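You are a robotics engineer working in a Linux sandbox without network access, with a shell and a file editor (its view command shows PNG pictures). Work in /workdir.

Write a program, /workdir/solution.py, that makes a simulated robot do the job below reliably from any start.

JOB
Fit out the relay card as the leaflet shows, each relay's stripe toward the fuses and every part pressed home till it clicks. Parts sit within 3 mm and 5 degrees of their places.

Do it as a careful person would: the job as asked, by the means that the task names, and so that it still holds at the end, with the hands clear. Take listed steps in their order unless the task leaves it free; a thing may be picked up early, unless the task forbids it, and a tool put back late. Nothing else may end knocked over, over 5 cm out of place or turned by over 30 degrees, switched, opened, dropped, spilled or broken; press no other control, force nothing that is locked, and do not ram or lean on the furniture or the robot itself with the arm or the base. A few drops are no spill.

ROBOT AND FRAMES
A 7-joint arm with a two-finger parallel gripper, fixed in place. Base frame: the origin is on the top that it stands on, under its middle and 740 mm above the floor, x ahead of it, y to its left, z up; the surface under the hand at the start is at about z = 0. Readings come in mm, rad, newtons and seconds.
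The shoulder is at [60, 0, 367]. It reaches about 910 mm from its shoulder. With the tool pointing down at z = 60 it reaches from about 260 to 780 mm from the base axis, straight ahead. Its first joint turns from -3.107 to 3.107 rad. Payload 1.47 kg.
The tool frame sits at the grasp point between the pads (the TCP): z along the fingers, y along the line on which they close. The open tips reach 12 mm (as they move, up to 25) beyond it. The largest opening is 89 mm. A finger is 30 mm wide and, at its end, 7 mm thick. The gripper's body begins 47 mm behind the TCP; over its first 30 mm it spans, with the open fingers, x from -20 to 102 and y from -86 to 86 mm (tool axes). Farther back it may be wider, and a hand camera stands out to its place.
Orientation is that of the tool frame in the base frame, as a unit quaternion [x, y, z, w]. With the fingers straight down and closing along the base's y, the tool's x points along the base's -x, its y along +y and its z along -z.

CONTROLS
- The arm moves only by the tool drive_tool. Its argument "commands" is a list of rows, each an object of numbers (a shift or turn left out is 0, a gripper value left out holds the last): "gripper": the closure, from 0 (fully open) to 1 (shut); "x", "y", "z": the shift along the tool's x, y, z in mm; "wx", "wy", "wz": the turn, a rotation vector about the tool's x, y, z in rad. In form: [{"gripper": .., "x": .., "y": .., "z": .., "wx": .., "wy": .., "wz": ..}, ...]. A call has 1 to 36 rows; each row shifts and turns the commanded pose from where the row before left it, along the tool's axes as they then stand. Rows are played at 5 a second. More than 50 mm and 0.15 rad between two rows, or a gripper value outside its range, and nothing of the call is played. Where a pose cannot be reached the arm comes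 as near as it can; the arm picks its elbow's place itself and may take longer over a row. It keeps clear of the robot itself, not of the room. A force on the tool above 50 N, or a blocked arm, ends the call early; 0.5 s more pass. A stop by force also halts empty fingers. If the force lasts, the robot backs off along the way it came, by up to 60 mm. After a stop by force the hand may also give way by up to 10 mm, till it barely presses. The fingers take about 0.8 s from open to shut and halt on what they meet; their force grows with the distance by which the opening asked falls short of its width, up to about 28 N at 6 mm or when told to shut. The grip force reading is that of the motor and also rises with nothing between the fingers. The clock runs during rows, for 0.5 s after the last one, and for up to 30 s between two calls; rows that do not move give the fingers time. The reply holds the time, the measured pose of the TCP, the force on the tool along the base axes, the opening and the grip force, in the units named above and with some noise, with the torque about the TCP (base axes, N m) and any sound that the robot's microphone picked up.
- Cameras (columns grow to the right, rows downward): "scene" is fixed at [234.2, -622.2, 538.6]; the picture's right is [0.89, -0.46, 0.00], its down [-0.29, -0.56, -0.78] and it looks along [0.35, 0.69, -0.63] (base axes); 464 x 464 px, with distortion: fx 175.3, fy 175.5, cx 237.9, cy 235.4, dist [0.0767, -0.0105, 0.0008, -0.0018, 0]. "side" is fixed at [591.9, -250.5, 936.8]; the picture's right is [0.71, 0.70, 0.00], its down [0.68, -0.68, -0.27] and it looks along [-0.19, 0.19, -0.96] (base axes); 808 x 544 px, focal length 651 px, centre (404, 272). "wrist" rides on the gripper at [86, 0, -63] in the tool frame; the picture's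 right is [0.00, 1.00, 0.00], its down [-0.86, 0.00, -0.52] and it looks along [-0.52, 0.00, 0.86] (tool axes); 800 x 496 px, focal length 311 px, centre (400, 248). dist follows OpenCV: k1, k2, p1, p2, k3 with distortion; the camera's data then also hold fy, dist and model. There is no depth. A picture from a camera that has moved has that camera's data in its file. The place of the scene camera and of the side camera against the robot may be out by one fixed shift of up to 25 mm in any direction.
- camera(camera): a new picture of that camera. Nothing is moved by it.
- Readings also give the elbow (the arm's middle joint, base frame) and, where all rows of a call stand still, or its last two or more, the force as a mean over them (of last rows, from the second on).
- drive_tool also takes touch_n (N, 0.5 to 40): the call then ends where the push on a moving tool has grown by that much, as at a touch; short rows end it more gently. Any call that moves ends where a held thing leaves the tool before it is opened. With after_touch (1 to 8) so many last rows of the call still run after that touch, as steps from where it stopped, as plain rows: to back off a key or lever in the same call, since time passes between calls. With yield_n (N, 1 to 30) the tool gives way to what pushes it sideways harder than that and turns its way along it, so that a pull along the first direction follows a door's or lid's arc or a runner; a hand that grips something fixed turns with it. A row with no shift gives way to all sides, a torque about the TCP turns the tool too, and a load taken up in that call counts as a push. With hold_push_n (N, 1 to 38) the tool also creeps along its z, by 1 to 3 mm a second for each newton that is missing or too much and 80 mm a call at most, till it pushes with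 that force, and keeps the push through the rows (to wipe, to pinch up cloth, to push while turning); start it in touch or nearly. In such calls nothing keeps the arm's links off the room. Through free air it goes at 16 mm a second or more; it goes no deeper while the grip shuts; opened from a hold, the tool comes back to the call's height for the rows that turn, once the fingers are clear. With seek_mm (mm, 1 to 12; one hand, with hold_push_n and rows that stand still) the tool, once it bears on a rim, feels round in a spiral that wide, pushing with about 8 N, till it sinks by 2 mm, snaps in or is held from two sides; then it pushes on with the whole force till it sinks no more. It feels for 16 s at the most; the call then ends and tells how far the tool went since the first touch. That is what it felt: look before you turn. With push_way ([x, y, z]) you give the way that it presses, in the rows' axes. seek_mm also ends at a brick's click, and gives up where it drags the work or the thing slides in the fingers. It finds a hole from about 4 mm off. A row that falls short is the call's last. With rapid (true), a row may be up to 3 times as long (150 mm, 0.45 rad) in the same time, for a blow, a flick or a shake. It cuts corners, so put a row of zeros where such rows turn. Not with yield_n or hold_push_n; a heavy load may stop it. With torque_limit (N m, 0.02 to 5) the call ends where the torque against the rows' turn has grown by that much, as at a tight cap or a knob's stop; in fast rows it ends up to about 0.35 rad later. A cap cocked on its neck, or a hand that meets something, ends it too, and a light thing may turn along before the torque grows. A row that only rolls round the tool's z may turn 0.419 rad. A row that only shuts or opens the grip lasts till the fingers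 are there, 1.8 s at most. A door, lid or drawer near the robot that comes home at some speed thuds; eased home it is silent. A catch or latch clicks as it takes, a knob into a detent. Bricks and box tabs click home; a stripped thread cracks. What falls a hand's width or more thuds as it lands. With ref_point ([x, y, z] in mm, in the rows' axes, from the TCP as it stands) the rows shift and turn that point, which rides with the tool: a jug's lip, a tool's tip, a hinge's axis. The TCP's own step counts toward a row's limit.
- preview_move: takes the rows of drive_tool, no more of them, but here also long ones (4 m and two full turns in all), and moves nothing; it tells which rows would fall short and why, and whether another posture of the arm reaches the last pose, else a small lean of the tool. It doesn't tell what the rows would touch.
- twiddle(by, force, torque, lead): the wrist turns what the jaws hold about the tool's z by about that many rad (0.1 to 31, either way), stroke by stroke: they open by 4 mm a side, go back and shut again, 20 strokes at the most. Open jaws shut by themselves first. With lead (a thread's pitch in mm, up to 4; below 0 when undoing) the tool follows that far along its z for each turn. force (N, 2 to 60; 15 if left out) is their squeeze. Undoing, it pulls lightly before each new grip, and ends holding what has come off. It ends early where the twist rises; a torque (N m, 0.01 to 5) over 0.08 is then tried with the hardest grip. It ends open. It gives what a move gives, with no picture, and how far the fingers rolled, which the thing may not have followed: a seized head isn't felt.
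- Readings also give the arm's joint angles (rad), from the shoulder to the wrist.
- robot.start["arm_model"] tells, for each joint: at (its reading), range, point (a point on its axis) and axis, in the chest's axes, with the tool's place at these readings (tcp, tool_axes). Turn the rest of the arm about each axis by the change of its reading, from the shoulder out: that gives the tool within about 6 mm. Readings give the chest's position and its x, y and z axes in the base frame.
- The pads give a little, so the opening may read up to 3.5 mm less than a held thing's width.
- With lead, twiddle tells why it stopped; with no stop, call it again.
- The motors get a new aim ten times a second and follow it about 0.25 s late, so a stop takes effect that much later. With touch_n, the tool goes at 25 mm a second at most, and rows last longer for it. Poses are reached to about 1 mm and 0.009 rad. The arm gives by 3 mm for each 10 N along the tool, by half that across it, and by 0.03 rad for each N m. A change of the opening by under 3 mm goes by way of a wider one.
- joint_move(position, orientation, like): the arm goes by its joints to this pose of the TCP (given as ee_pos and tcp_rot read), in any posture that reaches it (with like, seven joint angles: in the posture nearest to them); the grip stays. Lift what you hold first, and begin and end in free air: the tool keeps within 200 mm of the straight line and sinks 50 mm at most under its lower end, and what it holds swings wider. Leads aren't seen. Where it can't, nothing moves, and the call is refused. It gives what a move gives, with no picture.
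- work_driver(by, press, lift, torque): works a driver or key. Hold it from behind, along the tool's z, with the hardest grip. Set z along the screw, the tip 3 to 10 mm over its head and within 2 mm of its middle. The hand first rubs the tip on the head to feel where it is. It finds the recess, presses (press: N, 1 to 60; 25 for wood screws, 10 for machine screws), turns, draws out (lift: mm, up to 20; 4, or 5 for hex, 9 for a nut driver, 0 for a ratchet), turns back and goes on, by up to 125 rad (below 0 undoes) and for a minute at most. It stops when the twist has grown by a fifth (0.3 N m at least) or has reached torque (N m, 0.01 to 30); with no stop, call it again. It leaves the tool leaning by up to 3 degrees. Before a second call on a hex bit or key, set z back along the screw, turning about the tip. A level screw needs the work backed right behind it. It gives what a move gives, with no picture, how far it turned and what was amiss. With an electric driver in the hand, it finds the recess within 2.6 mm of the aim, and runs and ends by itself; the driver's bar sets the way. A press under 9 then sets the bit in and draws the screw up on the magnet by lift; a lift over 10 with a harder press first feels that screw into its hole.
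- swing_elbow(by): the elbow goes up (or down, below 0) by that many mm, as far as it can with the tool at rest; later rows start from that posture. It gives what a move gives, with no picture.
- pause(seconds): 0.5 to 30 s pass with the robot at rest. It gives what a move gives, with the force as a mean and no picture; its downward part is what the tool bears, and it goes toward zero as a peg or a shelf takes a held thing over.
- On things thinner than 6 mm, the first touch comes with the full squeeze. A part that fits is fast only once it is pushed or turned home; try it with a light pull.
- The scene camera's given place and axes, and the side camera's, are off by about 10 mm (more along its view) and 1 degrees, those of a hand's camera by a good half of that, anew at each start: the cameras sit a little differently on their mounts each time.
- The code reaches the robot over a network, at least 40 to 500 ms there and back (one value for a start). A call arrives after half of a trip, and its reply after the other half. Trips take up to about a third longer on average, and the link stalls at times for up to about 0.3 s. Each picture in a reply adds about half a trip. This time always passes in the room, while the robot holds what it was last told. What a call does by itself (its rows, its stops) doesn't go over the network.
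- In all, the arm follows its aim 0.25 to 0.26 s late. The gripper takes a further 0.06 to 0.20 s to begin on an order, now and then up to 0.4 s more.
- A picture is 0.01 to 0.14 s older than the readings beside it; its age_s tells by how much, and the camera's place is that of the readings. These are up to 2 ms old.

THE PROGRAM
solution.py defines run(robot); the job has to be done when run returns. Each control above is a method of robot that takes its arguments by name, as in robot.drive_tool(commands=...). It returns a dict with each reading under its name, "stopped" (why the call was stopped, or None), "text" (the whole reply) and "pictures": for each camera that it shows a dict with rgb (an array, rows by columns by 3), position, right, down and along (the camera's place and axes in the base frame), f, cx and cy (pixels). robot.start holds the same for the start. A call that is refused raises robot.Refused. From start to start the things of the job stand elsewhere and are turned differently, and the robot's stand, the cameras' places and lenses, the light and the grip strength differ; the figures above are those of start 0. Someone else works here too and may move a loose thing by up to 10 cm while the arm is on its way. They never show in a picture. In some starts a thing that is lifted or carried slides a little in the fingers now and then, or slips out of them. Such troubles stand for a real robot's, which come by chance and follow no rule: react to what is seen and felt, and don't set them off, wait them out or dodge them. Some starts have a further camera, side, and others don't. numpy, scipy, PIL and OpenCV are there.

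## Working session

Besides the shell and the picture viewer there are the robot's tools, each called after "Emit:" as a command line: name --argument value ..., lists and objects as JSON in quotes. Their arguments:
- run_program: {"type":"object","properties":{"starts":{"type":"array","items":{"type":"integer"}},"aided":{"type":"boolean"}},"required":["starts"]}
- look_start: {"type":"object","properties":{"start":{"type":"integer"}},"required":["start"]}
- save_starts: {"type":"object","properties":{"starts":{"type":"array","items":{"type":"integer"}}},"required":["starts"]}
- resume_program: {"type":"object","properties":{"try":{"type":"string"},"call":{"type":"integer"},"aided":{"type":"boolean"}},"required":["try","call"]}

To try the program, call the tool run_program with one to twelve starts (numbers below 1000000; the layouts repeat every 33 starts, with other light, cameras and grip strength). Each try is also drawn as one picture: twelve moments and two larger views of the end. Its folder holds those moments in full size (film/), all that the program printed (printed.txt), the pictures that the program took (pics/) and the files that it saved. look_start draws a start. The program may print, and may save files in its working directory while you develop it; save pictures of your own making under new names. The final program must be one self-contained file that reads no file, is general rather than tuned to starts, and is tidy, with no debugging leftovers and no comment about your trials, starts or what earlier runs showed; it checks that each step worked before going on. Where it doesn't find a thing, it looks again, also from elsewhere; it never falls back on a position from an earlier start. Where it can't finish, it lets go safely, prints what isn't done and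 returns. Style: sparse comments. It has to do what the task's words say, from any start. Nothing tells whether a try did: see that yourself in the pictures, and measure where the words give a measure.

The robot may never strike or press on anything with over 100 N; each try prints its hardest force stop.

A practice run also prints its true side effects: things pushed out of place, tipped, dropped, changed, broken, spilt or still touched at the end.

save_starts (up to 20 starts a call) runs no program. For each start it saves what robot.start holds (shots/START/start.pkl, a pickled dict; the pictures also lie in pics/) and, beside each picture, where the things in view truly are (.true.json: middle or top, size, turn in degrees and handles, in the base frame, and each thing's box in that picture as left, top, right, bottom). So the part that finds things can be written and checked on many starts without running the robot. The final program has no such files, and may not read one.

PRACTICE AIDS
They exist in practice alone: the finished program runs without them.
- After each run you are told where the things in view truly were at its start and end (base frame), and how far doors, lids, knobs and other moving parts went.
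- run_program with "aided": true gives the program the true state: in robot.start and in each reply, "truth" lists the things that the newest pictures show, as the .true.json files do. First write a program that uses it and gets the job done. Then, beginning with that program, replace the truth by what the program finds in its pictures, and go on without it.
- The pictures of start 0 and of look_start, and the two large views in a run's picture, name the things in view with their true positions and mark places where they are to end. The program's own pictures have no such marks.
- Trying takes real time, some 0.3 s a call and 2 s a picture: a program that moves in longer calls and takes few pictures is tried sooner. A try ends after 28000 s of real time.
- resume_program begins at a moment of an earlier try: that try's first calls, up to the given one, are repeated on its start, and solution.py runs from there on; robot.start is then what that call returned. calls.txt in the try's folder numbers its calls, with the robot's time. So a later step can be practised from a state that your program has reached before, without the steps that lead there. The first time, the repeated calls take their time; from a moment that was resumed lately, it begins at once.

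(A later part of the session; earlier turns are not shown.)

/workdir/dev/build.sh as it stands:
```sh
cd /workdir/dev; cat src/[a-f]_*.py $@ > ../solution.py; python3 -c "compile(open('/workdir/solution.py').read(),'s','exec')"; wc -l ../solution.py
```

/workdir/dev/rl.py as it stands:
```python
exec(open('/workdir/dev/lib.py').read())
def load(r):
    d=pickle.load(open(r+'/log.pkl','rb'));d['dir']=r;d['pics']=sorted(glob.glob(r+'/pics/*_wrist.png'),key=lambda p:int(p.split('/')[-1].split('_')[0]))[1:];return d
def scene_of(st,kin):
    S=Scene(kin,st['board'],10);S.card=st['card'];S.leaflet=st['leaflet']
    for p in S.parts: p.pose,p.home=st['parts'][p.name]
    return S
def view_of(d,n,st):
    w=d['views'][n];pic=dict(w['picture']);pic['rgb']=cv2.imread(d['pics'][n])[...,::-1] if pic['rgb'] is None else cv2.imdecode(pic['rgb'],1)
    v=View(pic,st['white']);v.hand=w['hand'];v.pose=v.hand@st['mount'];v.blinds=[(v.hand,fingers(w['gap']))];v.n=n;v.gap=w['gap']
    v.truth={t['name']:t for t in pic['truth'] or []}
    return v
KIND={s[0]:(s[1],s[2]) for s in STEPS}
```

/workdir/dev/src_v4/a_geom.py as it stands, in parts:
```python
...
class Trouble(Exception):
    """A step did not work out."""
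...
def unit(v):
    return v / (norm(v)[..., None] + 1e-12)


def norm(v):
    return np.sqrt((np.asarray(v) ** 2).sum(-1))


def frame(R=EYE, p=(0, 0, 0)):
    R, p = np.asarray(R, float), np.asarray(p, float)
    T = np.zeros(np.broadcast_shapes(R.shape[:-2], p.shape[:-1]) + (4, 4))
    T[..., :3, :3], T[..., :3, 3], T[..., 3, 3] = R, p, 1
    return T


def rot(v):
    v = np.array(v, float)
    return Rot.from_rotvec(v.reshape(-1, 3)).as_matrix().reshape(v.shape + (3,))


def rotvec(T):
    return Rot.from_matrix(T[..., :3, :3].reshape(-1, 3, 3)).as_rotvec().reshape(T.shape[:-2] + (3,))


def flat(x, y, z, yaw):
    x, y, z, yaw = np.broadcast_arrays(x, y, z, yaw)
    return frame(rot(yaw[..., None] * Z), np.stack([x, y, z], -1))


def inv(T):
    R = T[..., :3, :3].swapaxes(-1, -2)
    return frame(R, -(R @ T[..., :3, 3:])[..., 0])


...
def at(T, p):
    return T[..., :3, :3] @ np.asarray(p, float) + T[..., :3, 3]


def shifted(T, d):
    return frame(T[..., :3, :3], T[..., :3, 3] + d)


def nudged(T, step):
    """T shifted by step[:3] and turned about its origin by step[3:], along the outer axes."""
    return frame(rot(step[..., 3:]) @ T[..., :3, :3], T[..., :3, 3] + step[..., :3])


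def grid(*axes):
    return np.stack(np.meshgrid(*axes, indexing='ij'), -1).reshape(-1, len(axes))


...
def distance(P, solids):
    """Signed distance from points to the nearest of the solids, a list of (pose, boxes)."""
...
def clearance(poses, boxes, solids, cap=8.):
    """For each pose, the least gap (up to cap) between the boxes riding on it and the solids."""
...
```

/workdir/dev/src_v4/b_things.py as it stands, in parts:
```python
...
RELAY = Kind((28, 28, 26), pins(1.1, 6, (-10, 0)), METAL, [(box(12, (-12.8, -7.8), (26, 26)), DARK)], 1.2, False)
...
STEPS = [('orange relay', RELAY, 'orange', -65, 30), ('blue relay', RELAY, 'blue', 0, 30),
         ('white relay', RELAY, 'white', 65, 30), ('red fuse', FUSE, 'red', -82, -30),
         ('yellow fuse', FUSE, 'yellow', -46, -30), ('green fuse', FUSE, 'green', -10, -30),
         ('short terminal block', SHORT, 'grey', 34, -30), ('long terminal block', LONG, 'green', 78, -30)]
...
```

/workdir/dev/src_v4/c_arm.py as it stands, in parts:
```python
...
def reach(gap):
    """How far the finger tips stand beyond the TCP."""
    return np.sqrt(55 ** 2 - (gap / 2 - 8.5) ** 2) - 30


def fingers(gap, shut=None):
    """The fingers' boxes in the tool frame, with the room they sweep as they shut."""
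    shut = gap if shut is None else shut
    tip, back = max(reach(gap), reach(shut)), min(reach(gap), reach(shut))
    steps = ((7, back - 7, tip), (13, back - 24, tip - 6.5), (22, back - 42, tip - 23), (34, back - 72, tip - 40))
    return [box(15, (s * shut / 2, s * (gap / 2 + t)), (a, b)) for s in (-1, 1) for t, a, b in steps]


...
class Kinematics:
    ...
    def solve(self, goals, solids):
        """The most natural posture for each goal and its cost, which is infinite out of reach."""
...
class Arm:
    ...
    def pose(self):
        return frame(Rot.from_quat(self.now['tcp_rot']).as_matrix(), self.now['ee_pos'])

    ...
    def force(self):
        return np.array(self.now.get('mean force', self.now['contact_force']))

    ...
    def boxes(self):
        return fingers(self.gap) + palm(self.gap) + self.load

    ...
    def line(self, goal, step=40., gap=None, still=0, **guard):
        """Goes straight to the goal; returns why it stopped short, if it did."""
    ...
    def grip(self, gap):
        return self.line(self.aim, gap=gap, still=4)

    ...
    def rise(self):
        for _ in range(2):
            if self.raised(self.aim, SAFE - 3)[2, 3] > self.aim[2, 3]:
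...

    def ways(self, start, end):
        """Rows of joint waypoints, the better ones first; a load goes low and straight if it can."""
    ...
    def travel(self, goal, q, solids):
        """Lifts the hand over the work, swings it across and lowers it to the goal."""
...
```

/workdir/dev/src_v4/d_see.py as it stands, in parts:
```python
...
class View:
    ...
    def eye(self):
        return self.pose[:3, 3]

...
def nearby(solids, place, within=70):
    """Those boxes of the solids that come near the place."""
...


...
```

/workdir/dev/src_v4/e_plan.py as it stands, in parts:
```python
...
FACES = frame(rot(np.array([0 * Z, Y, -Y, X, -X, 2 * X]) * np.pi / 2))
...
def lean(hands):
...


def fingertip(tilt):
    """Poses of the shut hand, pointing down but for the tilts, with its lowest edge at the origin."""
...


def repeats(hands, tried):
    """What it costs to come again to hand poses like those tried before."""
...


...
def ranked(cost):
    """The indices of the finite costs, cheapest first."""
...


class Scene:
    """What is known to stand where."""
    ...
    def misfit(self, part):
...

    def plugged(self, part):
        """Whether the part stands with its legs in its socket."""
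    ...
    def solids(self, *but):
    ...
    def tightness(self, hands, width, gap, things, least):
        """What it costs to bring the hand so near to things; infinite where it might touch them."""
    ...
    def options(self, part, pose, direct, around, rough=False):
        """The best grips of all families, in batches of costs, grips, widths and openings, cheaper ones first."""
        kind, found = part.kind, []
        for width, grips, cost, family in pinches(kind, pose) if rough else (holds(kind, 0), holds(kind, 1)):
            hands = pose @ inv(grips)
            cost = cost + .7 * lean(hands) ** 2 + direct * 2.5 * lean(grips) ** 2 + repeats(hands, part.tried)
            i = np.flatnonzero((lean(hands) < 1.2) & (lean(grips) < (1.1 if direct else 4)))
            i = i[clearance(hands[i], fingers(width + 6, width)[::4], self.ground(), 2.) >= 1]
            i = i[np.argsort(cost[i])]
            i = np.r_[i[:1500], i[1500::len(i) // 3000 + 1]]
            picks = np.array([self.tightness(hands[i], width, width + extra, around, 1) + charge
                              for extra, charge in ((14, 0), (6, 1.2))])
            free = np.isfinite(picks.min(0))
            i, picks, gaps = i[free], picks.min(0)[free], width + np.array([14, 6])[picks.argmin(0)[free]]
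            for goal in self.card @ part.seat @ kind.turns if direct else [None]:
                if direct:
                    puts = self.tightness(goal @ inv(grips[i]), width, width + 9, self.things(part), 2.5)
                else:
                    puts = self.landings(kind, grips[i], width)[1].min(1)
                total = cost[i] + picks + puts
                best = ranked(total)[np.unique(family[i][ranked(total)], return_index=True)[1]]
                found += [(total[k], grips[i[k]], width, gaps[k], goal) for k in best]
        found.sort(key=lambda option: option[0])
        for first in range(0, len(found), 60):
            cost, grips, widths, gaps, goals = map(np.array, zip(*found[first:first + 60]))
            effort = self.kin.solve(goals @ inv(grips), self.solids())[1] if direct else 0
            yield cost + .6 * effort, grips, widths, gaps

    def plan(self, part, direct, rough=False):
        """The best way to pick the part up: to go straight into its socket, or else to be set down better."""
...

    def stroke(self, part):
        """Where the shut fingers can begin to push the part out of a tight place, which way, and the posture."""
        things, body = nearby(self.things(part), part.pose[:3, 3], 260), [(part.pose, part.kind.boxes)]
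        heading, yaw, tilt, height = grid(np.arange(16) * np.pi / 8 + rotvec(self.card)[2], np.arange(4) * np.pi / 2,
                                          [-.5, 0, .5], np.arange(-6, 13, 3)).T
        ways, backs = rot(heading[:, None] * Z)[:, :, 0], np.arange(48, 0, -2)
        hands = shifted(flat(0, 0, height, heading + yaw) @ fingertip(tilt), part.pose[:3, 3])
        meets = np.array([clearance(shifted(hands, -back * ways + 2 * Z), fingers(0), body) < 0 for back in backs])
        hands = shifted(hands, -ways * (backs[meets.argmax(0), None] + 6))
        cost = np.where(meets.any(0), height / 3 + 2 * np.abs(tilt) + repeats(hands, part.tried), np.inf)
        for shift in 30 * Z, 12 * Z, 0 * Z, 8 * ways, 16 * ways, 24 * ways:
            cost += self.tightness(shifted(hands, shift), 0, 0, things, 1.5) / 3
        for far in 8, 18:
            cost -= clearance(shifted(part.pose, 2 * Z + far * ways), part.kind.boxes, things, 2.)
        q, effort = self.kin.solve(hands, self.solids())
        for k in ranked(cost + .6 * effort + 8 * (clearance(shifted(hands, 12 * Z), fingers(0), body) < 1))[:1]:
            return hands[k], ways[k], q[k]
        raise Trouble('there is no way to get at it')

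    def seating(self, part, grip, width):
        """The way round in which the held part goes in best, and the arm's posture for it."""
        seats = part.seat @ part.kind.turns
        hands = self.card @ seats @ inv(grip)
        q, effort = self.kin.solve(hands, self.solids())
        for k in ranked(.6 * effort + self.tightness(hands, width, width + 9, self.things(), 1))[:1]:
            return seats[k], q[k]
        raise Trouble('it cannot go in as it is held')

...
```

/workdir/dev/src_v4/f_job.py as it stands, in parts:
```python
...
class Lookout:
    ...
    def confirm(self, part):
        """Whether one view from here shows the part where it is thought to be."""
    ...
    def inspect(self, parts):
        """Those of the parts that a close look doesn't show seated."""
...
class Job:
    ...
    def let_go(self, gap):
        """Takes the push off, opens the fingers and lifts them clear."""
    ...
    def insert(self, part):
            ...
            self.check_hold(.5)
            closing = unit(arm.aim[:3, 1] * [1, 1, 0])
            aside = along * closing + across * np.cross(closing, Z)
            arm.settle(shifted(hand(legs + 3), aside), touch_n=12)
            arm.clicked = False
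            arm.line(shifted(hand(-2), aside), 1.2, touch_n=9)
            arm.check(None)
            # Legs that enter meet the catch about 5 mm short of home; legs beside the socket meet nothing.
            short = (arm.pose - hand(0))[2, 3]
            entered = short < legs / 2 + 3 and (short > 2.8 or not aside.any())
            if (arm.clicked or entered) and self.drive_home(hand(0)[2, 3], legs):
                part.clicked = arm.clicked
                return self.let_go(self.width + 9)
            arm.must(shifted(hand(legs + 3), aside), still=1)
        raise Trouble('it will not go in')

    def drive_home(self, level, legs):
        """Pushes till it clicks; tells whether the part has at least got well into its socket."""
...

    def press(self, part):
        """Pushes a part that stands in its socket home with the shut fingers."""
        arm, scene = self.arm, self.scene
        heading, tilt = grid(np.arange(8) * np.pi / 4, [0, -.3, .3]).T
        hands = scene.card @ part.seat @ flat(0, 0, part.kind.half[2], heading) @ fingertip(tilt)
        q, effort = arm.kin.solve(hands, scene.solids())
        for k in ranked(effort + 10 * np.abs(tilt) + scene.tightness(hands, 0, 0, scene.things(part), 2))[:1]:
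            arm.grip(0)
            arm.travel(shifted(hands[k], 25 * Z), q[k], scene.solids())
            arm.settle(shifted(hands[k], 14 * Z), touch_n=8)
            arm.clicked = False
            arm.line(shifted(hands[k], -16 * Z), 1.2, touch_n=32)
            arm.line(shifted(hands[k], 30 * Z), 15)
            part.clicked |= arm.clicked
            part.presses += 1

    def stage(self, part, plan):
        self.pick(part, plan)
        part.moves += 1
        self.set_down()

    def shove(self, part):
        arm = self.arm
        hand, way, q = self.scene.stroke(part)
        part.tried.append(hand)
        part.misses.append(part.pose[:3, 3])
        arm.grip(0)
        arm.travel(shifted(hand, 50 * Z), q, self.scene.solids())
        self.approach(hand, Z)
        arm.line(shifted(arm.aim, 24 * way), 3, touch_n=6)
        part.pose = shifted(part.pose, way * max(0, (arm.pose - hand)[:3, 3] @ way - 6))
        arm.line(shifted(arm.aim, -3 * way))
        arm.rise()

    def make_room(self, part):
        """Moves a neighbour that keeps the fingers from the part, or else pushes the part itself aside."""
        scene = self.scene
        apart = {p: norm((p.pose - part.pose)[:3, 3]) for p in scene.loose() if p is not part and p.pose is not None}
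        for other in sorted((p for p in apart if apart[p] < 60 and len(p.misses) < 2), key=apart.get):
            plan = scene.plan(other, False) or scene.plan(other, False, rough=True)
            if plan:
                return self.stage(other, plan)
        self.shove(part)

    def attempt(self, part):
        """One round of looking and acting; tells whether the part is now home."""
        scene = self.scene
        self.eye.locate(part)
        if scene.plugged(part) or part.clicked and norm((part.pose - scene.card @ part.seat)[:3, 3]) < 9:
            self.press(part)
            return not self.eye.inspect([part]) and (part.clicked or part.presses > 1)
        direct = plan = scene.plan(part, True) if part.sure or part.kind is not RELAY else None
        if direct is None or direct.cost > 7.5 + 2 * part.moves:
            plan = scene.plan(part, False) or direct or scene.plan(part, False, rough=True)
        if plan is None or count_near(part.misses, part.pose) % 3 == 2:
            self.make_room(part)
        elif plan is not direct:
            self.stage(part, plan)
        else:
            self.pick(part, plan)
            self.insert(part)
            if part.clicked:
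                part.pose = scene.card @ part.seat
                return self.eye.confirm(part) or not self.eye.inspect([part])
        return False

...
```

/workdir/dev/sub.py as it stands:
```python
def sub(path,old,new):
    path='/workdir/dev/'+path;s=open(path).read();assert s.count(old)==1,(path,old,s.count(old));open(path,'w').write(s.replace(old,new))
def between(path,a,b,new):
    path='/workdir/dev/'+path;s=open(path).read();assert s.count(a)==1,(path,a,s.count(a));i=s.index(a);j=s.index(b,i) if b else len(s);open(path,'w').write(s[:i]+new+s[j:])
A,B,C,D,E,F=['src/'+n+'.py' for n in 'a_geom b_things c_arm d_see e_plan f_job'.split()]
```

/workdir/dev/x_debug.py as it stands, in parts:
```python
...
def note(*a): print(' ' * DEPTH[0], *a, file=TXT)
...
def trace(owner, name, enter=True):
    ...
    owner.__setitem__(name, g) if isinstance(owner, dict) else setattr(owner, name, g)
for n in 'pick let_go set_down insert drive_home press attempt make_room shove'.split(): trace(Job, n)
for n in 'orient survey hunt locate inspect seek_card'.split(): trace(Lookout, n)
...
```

```bash
cd /workdir/dev; python3 - <<'E'
exec(open('/workdir/dev/sub.py').read())
between(E,"    def stroke(self, part):","    def seating(self",'''    def stroke(self, part, rng):
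        """Where the shut fingers can bear on the part, a drag to a more open place, and the arm's posture."""
        things, middle = nearby(self.things(part), part.pose[:3, 3], 260), part.pose[:3, 3]
        headings, heights = np.arange(16) * np.pi / 8 + rotvec(self.card)[2], np.arange(24, 0, -.5)
        ways, (yaw, tilt) = rot(headings[:, None] * Z)[:, :, 0], grid(headings[::2], [-.5, 0, .5]).T
        hands, body = shifted(flat(0, 0, 0, yaw) @ fingertip(tilt), middle), [(part.pose, part.kind.boxes[:1])]
        meets = np.array([clearance(shifted(hands, h * Z), fingers(0), body) < 0 for h in heights])
        hands = shifted(hands, heights[meets.argmax(0), None] * Z)
        q, effort = self.kin.solve(hands, self.solids())
        cost = .6 * effort + sum(self.tightness(shifted(hands, h * Z), 0, 0, things, 1) for h in (30, 12, 0)) / 6
        cost, ring, drags = cost[:, None] + 3 * rng.random(16), np.vstack([20 * ways, 30 * ways]), []
        for far in range(4, 49, 4):
            ends = shifted(hands[:, None], far * ways).reshape(-1, 4, 4)
            cost = cost + self.tightness(ends, 0, 0, things, 1).reshape(-1, 16) / 10
            cost -= clearance(shifted(part.pose, 2 * Z + far * ways), part.kind.boxes, things, 0.) / 2
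            crowded = (distance(middle + 3 * Z + far * ways[:, None] + ring, things) < 2).mean(1)
            total = cost + 16 * crowded + 30 / far + far / 25
            k, way = np.unravel_index(total.argmin(), total.shape)
            drags.append((total.min(), hands[k], far * ways[way], q[k]))
        best = min(drags, key=lambda drag: drag[0])
        if np.isinf(best[0]):
            raise Trouble('there is no way to get at it')
        return best[1:]

''')
between(F,"    def shove(self, part):","    def make_room(self",'''    def drag(self, part):
        """Bears lightly on the part with the shut fingers and slides it along."""
        arm = self.arm
        hand, shift, q = self.scene.stroke(part, self.eye.rng)
        part.misses.append(part.pose[:3, 3])
        arm.grip(0)
        arm.travel(shifted(hand, 40 * Z), q, self.scene.solids())
        arm.settle(shifted(hand, 12 * Z), 6, touch_n=4)
        if arm.line(shifted(hand, -4 * Z), 1, touch_n=3):
            arm.line(shifted(arm.aim, -.3 * (5 - arm.force[2]) * Z))
            arm.line(shifted(arm.aim, shift), 2, touch_n=9)
            part.pose = shifted(part.pose, (arm.pose - hand)[:3, 3] * [1, 1, 0])
        arm.rise()

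''')
sub(F,"or else pushes the part itself aside","or else drags the part itself out")
sub(F,"        self.shove(part)","        self.drag(part)")
sub(F,"""            short = (arm.pose - hand(0))[2, 3]
            entered = short < legs / 2 + 3 and (short > 2.8 or not aside.any())
            if (arm.clicked or entered) and self.drive_home(hand(0)[2, 3], legs):
                part.clicked = arm.clicked
                return self.let_go(self.width + 9)
""","""            entered = 2.8 < (arm.pose - hand(0))[2, 3] < legs / 2 + 3
            if (arm.clicked or entered) and self.drive_home(hand(0)[2, 3], legs):
                self.let_go(self.width + 9)
                part.clicked = arm.clicked
                return
""")
between(F,"    def press(self, part):","    def stage(self",'''    def press(self, part):
        """Pushes a part that stands in its socket home with the shut fingers, most on its higher side."""
        arm, scene, seat = self.arm, self.scene, self.scene.card @ part.seat
        heading, tilt = grid(np.arange(8) * np.pi / 4, [0, -.3, .3]).T
        x, y = (-10 * (inv(seat) @ part.pose)[:2, 2]).clip(-.5, .5) * part.kind.half[:2]
        hands = seat @ flat(x, y, part.kind.half[2], heading) @ fingertip(tilt)
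        q, effort = arm.kin.solve(hands, scene.solids())
        part.presses += 1
        for k in ranked(effort + 10 * np.abs(tilt) + scene.tightness(hands, 0, 0, scene.things(part), 2))[:1]:
            arm.grip(0)
            arm.travel(shifted(hands[k], 25 * Z), q[k], scene.solids())
            arm.settle(shifted(hands[k], 14 * Z), touch_n=8)
            arm.clicked = False
            if arm.line(shifted(hands[k], -16 * Z), 1.2, touch_n=28):
                arm.line(shifted(arm.aim, -.3 * (32 - arm.force[2]) * Z), 2, still=8)
            arm.line(shifted(hands[k], 30 * Z), 15)
            part.clicked |= arm.clicked

''')
sub(F,"""        if scene.plugged(part) or part.clicked and norm((part.pose - scene.card @ part.seat)[:3, 3]) < 9:
            self.press(part)
            return not self.eye.inspect([part]) and (part.clicked or part.presses > 1)
""","""        part.clicked &= norm((part.pose - scene.card @ part.seat)[:3, 3]) < 9
        if part.clicked or scene.plugged(part) and part.presses < 2:
            self.press(part)
            return not self.eye.inspect([part]) and (part.clicked or part.presses > 1 and scene.misfit(part) < 1.2)
        part.presses = 0
""")
sub(F,"""                return self.eye.confirm(part) or not self.eye.inspect([part])
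""","""                return not self.eye.inspect([part]) and lean(FACES[-1] @ part.pose) < .04
""")
sub(E,"""            cost = cost + .7 * lean(hands) ** 2 + direct * 2.5 * lean(grips) ** 2 + repeats(hands, part.tried)
""","""            cost = cost + .7 * lean(hands) ** 2 + repeats(hands, part.tried)
            if direct:
                cost += 2.5 * lean(grips) ** 2 + 35 * (kind is RELAY) * np.maximum(0, lean(grips) - .55)
""")
sub('/workdir/dev/x_debug.py',"make_room shove","make_room drag")
E
sh build.sh x_debug.py; python3 lint.py; cat lib.py | head -20
cat > t_drag.py <<'E'
exec(open('/workdir/dev/rl.py').read())
import time,os
rng=np.random.default_rng(0)
d=load('/workdir/runs/'+sys.argv[1]);kin=Kinematics(d['start']);st=d['end']
def settle(T,k,solids,rounds):
    n=len(T)
    for r in range(rounds):
        s=np.array([1.2,1.2,1.2,.1,.1,.1])*(1 if r<rounds*.6 else .3)
        stp=rng.normal(size=(n,10,6))*s*(rng.random((n,10,6))<.6);stp[:,0]=0;stp[:,1]=[0,0,-s[2],0,0,0]
        tr=nudged(T[:,None],stp);c=clearance(tr.reshape(-1,4,4),k.boxes,solids,.1).reshape(n,10)
        cost=tr[...,2,3]+.15*norm(stp[...,:2])+1e3*(c<0)*(1-c)
        T=tr[np.arange(n),cost.argmin(1)]
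    return T
for i in map(int,sys.argv[2].split(',')):
    S=scene_of(st,kin)
    for j,p in enumerate(S.parts): p.pose,p.home=(S.card@p.seat,True) if j<i else (None,False)
    p=S.parts[i];k=p.kind;n=12;solids=nearby(S.solids(p),S.card[:3,3],200)
    T=S.card@frame(Rot.random(n,random_state=i).as_matrix(),np.c_[rng.uniform(-70,70,n),rng.normal(size=n)*8-3,np.full(n,85)])
    for T in settle(T,k,solids,260):
        p.pose=T;log=[]
        for it in range(8):
            pl=S.plan(p,False) or S.plan(p,False,True)
            if pl and pl.cost<16: log.append('ok%.0f'%pl.cost);break
            L=(inv(S.card)@p.pose)[:3,3].round().astype(int).tolist();t=time.time()
            try: hand,shift,q=S.stroke(p,rng)
            except Trouble: log.append('%s NOWAY'%L);break
            T=p.pose;goal=T[:3,3]+shift
            for r in range(120):
                stp=rng.normal(size=(14,6))*[.5,.5,.2,.01,.01,.04];stp[:4]=0;stp[1:,:2]+=unit((goal-T[:3,3])[:2])*.6
                tr=nudged(T,stp);c=clearance(tr,k.boxes,solids,.1)
                T=tr[(norm(tr[:,:2,3]-goal[:2])+1e3*(c<-.1)+2*np.abs(stp[:,5])+.7*tr[:,2,3]).argmin()]
            p.pose=settle(T[None],k,solids,60)[0]
            log.append('%s%s d%s'%(L,'(%.0f)'%pl.cost if pl else '',(shift@S.card[:3,:3])[:2].round().astype(int).tolist()))
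        print(p.name[:8],' '.join(log),flush=True)
E
(OMP_NUM_THREADS=1 timeout 560 python3 t_drag.py 019_start156 3,5,7 > p1.txt 2>&1 &  OMP_NUM_THREADS=1 timeout 560 python3 t_drag.py 019_start160 4,6 > p2.txt 2>&1; wait); cat p1.txt p2.txt | grep -v '^.\{8\} ok'; cat p1.txt p2.txt | wc -l
```

```text
1726 ../solution.py
import os,sys,time
sys.path.append('/workdir/dev')
os.environ['OMP_NUM_THREADS']='1'
for f in ('a_geom','b_things','c_arm','d_see','e_plan'): exec(compile(open(f'/workdir/dev/src/{f}.py').read(),f,'exec'))
from data import *
cv2.setNumThreads(1)
np.set_printoptions(precision=2,suppress=True,linewidth=200)
def tool(now): return frame(Rot.from_quat(now['tcp_rot']).as_matrix(),now['ee_pos'])
def mkviews(d):
    m0=inv(tool(d['start']))@View(d['start']['pictures']['wrist']).pose
    white=whiteness(d['log'][0]['picture']['rgb']);V=[]
    for l in d['log']:
        v=View(l['picture'],white);v.hand=frame((v.pose@inv(m0))[:3,:3],l['now']['ee_pos']);v.pose=v.hand@m0;v.tag=l['tag'];v.truth={t['name']:t for t in l['truth'] or []}
        v.blinds=[(v.hand,fingers(l['now']['finger_gap']))];V.append(v)
    return V,m0
def draw(v,items,centre=None,half=70,z=2,gamma=.8):
    im=(255*np.clip(v.rgb[...,::-1]/255,0,1)**gamma).astype(np.uint8)
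    o=np.zeros(2)
    if centre is not None:
        o=np.round(v.project(np.asarray(centre,float)[None])[0]-half);im=cv2.warpAffine(im,np.float32([[1,0,-o[0]],[0,1,-o[1]]]),(2*half,2*half))
red fuse [55, -2, 38](18) d[-8, 0] [51, -2, 38] d[3, -7] [52, -8, 35](24) d[-7, 3] ok13
red fuse [17, 1, 38](16) d[16, 0] ok14
red fuse [16, -7, 32] d[-8, 0] [13, -6, 32] d[4, -2] [15, -7, 32] d[-7, -3] [15, -7, 32] d[8, 0] [17, -7, 32] d[-7, -3] ok16
green fu [-64, -20, 38] NOWAY
green fu [-39, -1, 31] NOWAY
green fu [13, -1, 34] NOWAY
green fu [-32, 4, 32] NOWAY
green fu [59, -5, 31] d[-7, -3] [53, -3, 32] d[7, -3] [59, -7, 31] d[-7, 3] [53, -3, 31] d[7, -3] [57, -7, 32] d[3, -7] [58, -10, 32] d[0, 8] [55, -2, 31] NOWAY
green fu [-28, 3, 31] d[6, -6] [-29, 0, 32] d[7, -3] [-28, 1, 31] d[7, -3] [-29, 0, 32] d[7, -3] [-28, 1, 32] d[4, -2] [-27, 1, 32] d[-4, 2] [-32, 2, 32] NOWAY
green fu [14, -1, 32] NOWAY
long ter [-63, -9, 36] NOWAY
long ter [16, -13, 45] d[11, 11] [24, -2, 35] d[8, 0] [32, 0, 35] d[3, 7] [34, 5, 35] d[-3, -7] ok16
long ter [-45, 1, 44] d[-15, -6] [-60, -5, 44] d[15, 6] [-46, 1, 44] d[15, -6] [-31, -5, 44](17) d[3, 7] ok16
long ter [-64, -9, 45] NOWAY
long ter [8, -23, 36] NOWAY
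long ter [-46, 0, 44] d[16, 0] ok12
yellow f [-31, 3, 32] d[-4, 2] [-35, 4, 32] d[4, 2] [-31, 8, 32] NOWAY
yellow f [-64, -16, 38] NOWAY
yellow f [9, 0, 38](17) d[24, 0] ok11
yellow f [9, -2, 34] d[11, -5] [21, -5, 34](20) d[11, 5] ok6
yellow f [56, -4, 32] d[3, -7] [58, -8, 32] d[-7, 3] ok16
short te [-24, 4, 36] NOWAY
short te [-37, 4, 35] d[6, -6] [-31, -1, 35] d[-6, 6] [-37, 7, 35] NOWAY
short te [-24, 4, 39] d[-11, -5] [-32, 2, 39] d[0, 48] ok14
short te [-20, -2, 36] NOWAY
short te [-1, -1, 36](21) d[-3, -7] [-1, -3, 36](21) d[8, 0] [9, -2, 36] d[24, 0] [34, -4, 36](17) d[-11, -5] [24, -6, 36](19) d[11, 5] ok16
60Traceback (most recent call last):
  File "<stdin>", line 91, in <module>
  File "<string>", line 2, in sub
FileNotFoundError: [Errno 2] No such file or directory: '/workdir/dev//workdir/dev/x_debug.py'
```

```bash
cd /workdir/dev; python3 - <<'E'
exec(open('/workdir/dev/sub.py').read())
between(E,"    def stroke(self, part, rng):","    def seating(self",'''    def stroke(self, part, rng):
        """Where the shut fingers can bear on the part, a drag to a more open place, and the arm's posture."""
        things, middle, n = nearby(self.things(part), part.pose[:3, 3], 260), part.pose[:3, 3], 4000
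        headings, heights = np.arange(16) * np.pi / 8 + rotvec(self.card)[2], np.arange(24, 0, -.5)
        ways, spots = rot(headings[:, None] * Z)[:, :, 0], rng.uniform(-10, 10, (n, 3)) * [1, 1, 0]
        hands = flat(0, 0, 0, rng.choice(headings, n)) @ fingertip(rng.choice([-.7, -.35, 0, .35, .7], n))
        hands, body = shifted(hands, middle + spots), [(part.pose, part.kind.boxes[:1])]
        meets = np.array([clearance(shifted(hands, h * Z), fingers(0), body, 0.) < 0 for h in heights])
        hands = shifted(hands, heights[meets.argmax(0), None] * Z)
        cost = np.where(distance(at(hands, reach(0) * Z) * [1, 1, 0] * 0 + middle + spots, body) < -2, norm(spots) / 8, np.inf)
        cost += sum(self.tightness(shifted(hands, h * Z), 0, 0, things, .3) for h in (30, 12, 0)) / 6
        few = ranked(cost)[:150]
        if not len(few):
            raise Trouble('there is no way to get at it')
        hands, (q, effort) = hands[few], self.kin.solve(hands[few], self.solids())
        cost, ring, drags = (cost[few] + .6 * effort)[:, None] + 3 * rng.random(16), np.vstack([20 * ways, 30 * ways]), []
        for far in range(4, 49, 4):
            ends = shifted(hands[:, None], far * ways).reshape(-1, 4, 4)
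            cost = cost + self.tightness(ends, 0, 0, things, .3).reshape(-1, 16) / 10
            cost -= clearance(shifted(part.pose, 2 * Z + far * ways), part.kind.boxes, things, 0.) / 2
            crowded = (distance(middle + 3 * Z + far * ways[:, None] + ring, things) < 2).mean(1)
            total = cost + 16 * crowded + 60 / far + far / 25
            k, way = np.unravel_index(total.argmin(), total.shape)
            drags.append((total.min(), hands[k], far * ways[way], q[k]))
        best = min(drags, key=lambda drag: drag[0])
        if np.isinf(best[0]):
            raise Trouble('there is no way to get at it')
        return best[1:]

''')
E
sed -i 's/make_room shove/make_room drag/' x_debug.py
(OMP_NUM_THREADS=1 timeout 570 python3 t_drag.py 019_start156 3,5,7 > p1.txt 2>&1 &  OMP_NUM_THREADS=1 timeout 570 python3 t_drag.py 019_start160 4,6 > p2.txt 2>&1; wait); cat p1.txt p2.txt | grep -v '^.\{8\} ok'; cat p1.txt p2.txt | wc -l
```

```text
red fuse [55, -2, 38](18) d[-12, 0] [48, -2, 38] d[6, -15] [54, -13, 37] d[-8, -18] ok9
red fuse [17, 1, 38](16) d[28, 0] ok6
red fuse [16, -7, 32] d[8, 0] [17, -6, 32] d[15, 6] [18, -6, 32] d[15, 6] [16, -5, 32] d[7, 3] [18, -5, 32] d[11, 5] [18, -4, 31] d[-7, 3] ok11
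green fu [62, -15, 38] d[0, -40] ok2
green fu [-67, -4, 38] d[-44, 18] ok5
green fu [-31, -17, 48](25) d[0, -44] [-30, -61, 33](17) d[0, -40] ok3
green fu [64, -8, 39](24) d[-8, -18] ok11
green fu [-37, -1, 32] d[5, 11] [-33, 10, 31] d[0, 48] ok4
green fu [-59, 1, 42] d[-44, 0] ok11
green fu [-44, 0, 38](17) d[24, 0] [-20, 0, 36] d[48, 0] ok5
green fu [-25, -6, 40] d[-5, 11] [-30, 2, 33] d[11, -5] [-22, -1, 31] d[-11, 5] [-33, 3, 32] d[11, -5] [-22, 0, 32] d[-7, 3] [-29, 0, 32] d[8, 0] [-23, 0, 32] d[-11, 5] [-33, 4, 31] d[11, -5]
green fu [59, -7, 32] d[-11, 5] [48, -1, 32] d[-16, 0] ok11
green fu [54, -1, 32] d[-8, 8] [53, 0, 32] d[5, -11] [56, -5, 32] d[0, 12] [56, 2, 32] d[0, -16] [56, -5, 32] d[0, 8] [55, -1, 32] d[0, -12] [55, -4, 32] d[0, -16] [56, -6, 32] d[0, 12]
yellow f [-31, 3, 32] d[-8, 8] [-40, 8, 32] d[7, 3] [-34, 11, 31] d[0, -12] [-32, 1, 33] d[-5, 11] [-36, 12, 32] d[0, -12] [-33, 2, 32] d[-5, 11] [-38, 11, 32] d[5, -11] [-33, 3, 32] d[0, 12]
yellow f [-64, -16, 38] d[0, -44] ok13
yellow f [9, 0, 38](17) d[24, 0] ok11
yellow f [9, -2, 34] d[24, 0] ok4
yellow f [56, -4, 32] d[-11, 5] [44, 0, 32] d[-12, 0] ok13
short te [-55, 1, 42] d[24, 0] [-33, -3, 35] d[-8, 8] [-41, 4, 34] d[11, -11] [-31, -7, 34] d[-5, 11] [-35, 4, 35] d[0, -12] [-31, -6, 34] d[-5, 11] [-37, 6, 35] d[8, -8] [-29, -3, 34] d[-11, 11]
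short te [-30, -6, 39] d[-6, 15] [-37, 9, 39] d[11, -11] [-26, -2, 39] d[48, 0] ok15
short te [-35, 19, 34] d[0, 44] ok6
short te [-23, 6, 36] d[-16, 0] [-41, 4, 36] d[15, -6] [-26, -3, 36] d[-6, 15] [-33, 12, 36] d[0, 48] ok11
short te [-19, 2, 44] d[44, 0] ok3
short te [41, -1, 37](20) d[17, -17] ok14
43
```

```bash
cd /workdir/dev; python3 - <<'E'
exec(open('/workdir/dev/sub.py').read())
between(E,"    def stroke(self, part, rng):","    def seating(self",'''    def bearings(self, part, things, rng):
        """Poses in which the shut fingers bear on the part from above, and what each costs."""
        middle, body, heights = part.pose[:3, 3], [(part.pose, part.kind.boxes[:1])], np.arange(24, 0, -.5)
        spots = middle + rng.uniform(-10, 10, (3000, 3)) * [1, 1, 0]
        spots = spots[distance(spots, body) < -2]
        yaws = rng.integers(16, size=len(spots)) * np.pi / 8 + rotvec(self.card)[2]
        hands = flat(*spots.T, yaws) @ fingertip(rng.integers(-2, 3, len(spots)) * .35)
        meets = np.array([clearance(shifted(hands, h * Z), fingers(0)[::4], body, 0.) < 0 for h in heights])
        hands = shifted(hands, heights[meets.argmax(0), None] * Z)
        cost = sum(self.tightness(shifted(hands, h * Z), 0, 0, things, .3) for h in (30, 12, 0)) / 6
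        cost += norm(spots - middle) / 8
        best = np.argsort(cost)[:150]
        return hands[best], cost[best]

    def stroke(self, part, rng):
        """A hand pose and a shift that drag the part to a more open place, and the arm's posture."""
        things = nearby(self.things(part), part.pose[:3, 3], 260)
        hands, cost = self.bearings(part, things, rng)
        q, effort = self.kin.solve(hands, self.solids())
        ways = (self.card @ flat(0, 0, 0, np.arange(16) * np.pi / 8))[:, :3, 0]
        ring = part.pose[:3, 3] + 3 * Z + np.vstack([20 * ways, 30 * ways])
        cost, drags = (cost + .6 * effort)[:, None] + 3 * rng.random(16), []
        for far in range(4, 49, 4):
            ends = shifted(hands[:, None], far * ways).reshape(-1, 4, 4)
            cost += self.tightness(ends, 0, 0, things, .3).reshape(-1, 16) / 10
            cost -= clearance(shifted(part.pose, 2 * Z + far * ways), part.kind.boxes, things, 0.) / 2
            total = cost + 16 * (distance(ring + far * ways[:, None], things) < 2).mean(1) + 60 / far + far / 25
            k, way = np.unravel_index(total.argmin(), total.shape)
            drags.append((total.min(), hands[k], far * ways[way], q[k]))
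        cost, hand, shift, q = min(drags, key=lambda drag: drag[0])
        if np.isinf(cost):
            raise Trouble('there is no way to get at it')
        return hand, shift, q

''')
E
cat > x_inject.py <<'E'


_check, _done, _plan = Job.check_hold, {}, Scene.plan
def check_hold(self, slack):
    if not _done:
        rng = np.random.default_rng(int(abs(self.scene.card[:3, 3].sum()) * 1000))
        _done['rng'], _done['drag'] = rng, set()
        _done['todo'] = {STEPS[k][0] for k in (rng.integers(3, 5), 5, rng.integers(6, 8))}
    if self.held.name in _done['todo']:
        _done['todo'].discard(self.held.name); _done['drag'].add(self.held.name)
        rng, arm = _done['rng'], self.arm
        to = at(self.scene.card, (rng.uniform(-70, 70), -2, 0)) - (arm.aim @ self.grip)[:3, 3]
        arm.line(shifted(arm.aim, to * [1, 1, 0] - 25 * Z))
        note('INJECT', self.held.name)
        arm.grip(arm.gap + 14)
        raise Trouble('let fall for practice')
    return _check(self, slack)
Job.check_hold = check_hold
def plan(self, part, *a, **k):
    L = (inv(self.card) @ part.pose)[:3, 3]
    if part.name in _done.get('drag', ()) and abs(L[0]) < 100 and abs(L[1]) < 55: return None
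    return _plan(self, part, *a, **k)
Scene.plan = plan
_drag = Job.drag
def drag(self, part):
    _done.get('drag', set()).discard(part.name); return _drag(self, part)
Job.drag = drag
trace(Scene, 'stroke', False)
E
sh build.sh x_debug.py x_inject.py; python3 lint.py; time python3 - <<'E'
exec(open('/workdir/dev/rl.py').read())
d=load('/workdir/runs/020_start164');kin=Kinematics(d['start']);S=scene_of(d['end'],kin);rng=np.random.default_rng(0)
for r,k in ('020_start164',6),('020_start136',5):
    d=load('/workdir/runs/'+r);kin=Kinematics(d['start']);S=scene_of(d['end'],kin)
    for _ in range(2):
        t=time.time();h,s,q=S.stroke(S.parts[k],rng);print((inv(S.card)@S.parts[k].pose)[:3,3],s@S.card[:3,:3],np.degrees(lean(h)),time.time()-t)
E
```

```text
1764 ../solution.py
[  6.01 -11.67  34.72] [ 6.12 14.78  0.  ] 40.10704565915763 5.459623575210571
[  6.01 -11.67  34.72] [14.14 14.14  0.  ] 0.0 5.448964357376099
[13.97  1.87 31.72] [ -0. -12.   0.] 0.0 5.672178506851196
[13.97  1.87 31.72] [ -0. -12.   0.] 0.0 5.602999687194824
real	0m24.662s
user	0m23.980s
sys	0m0.209s
```

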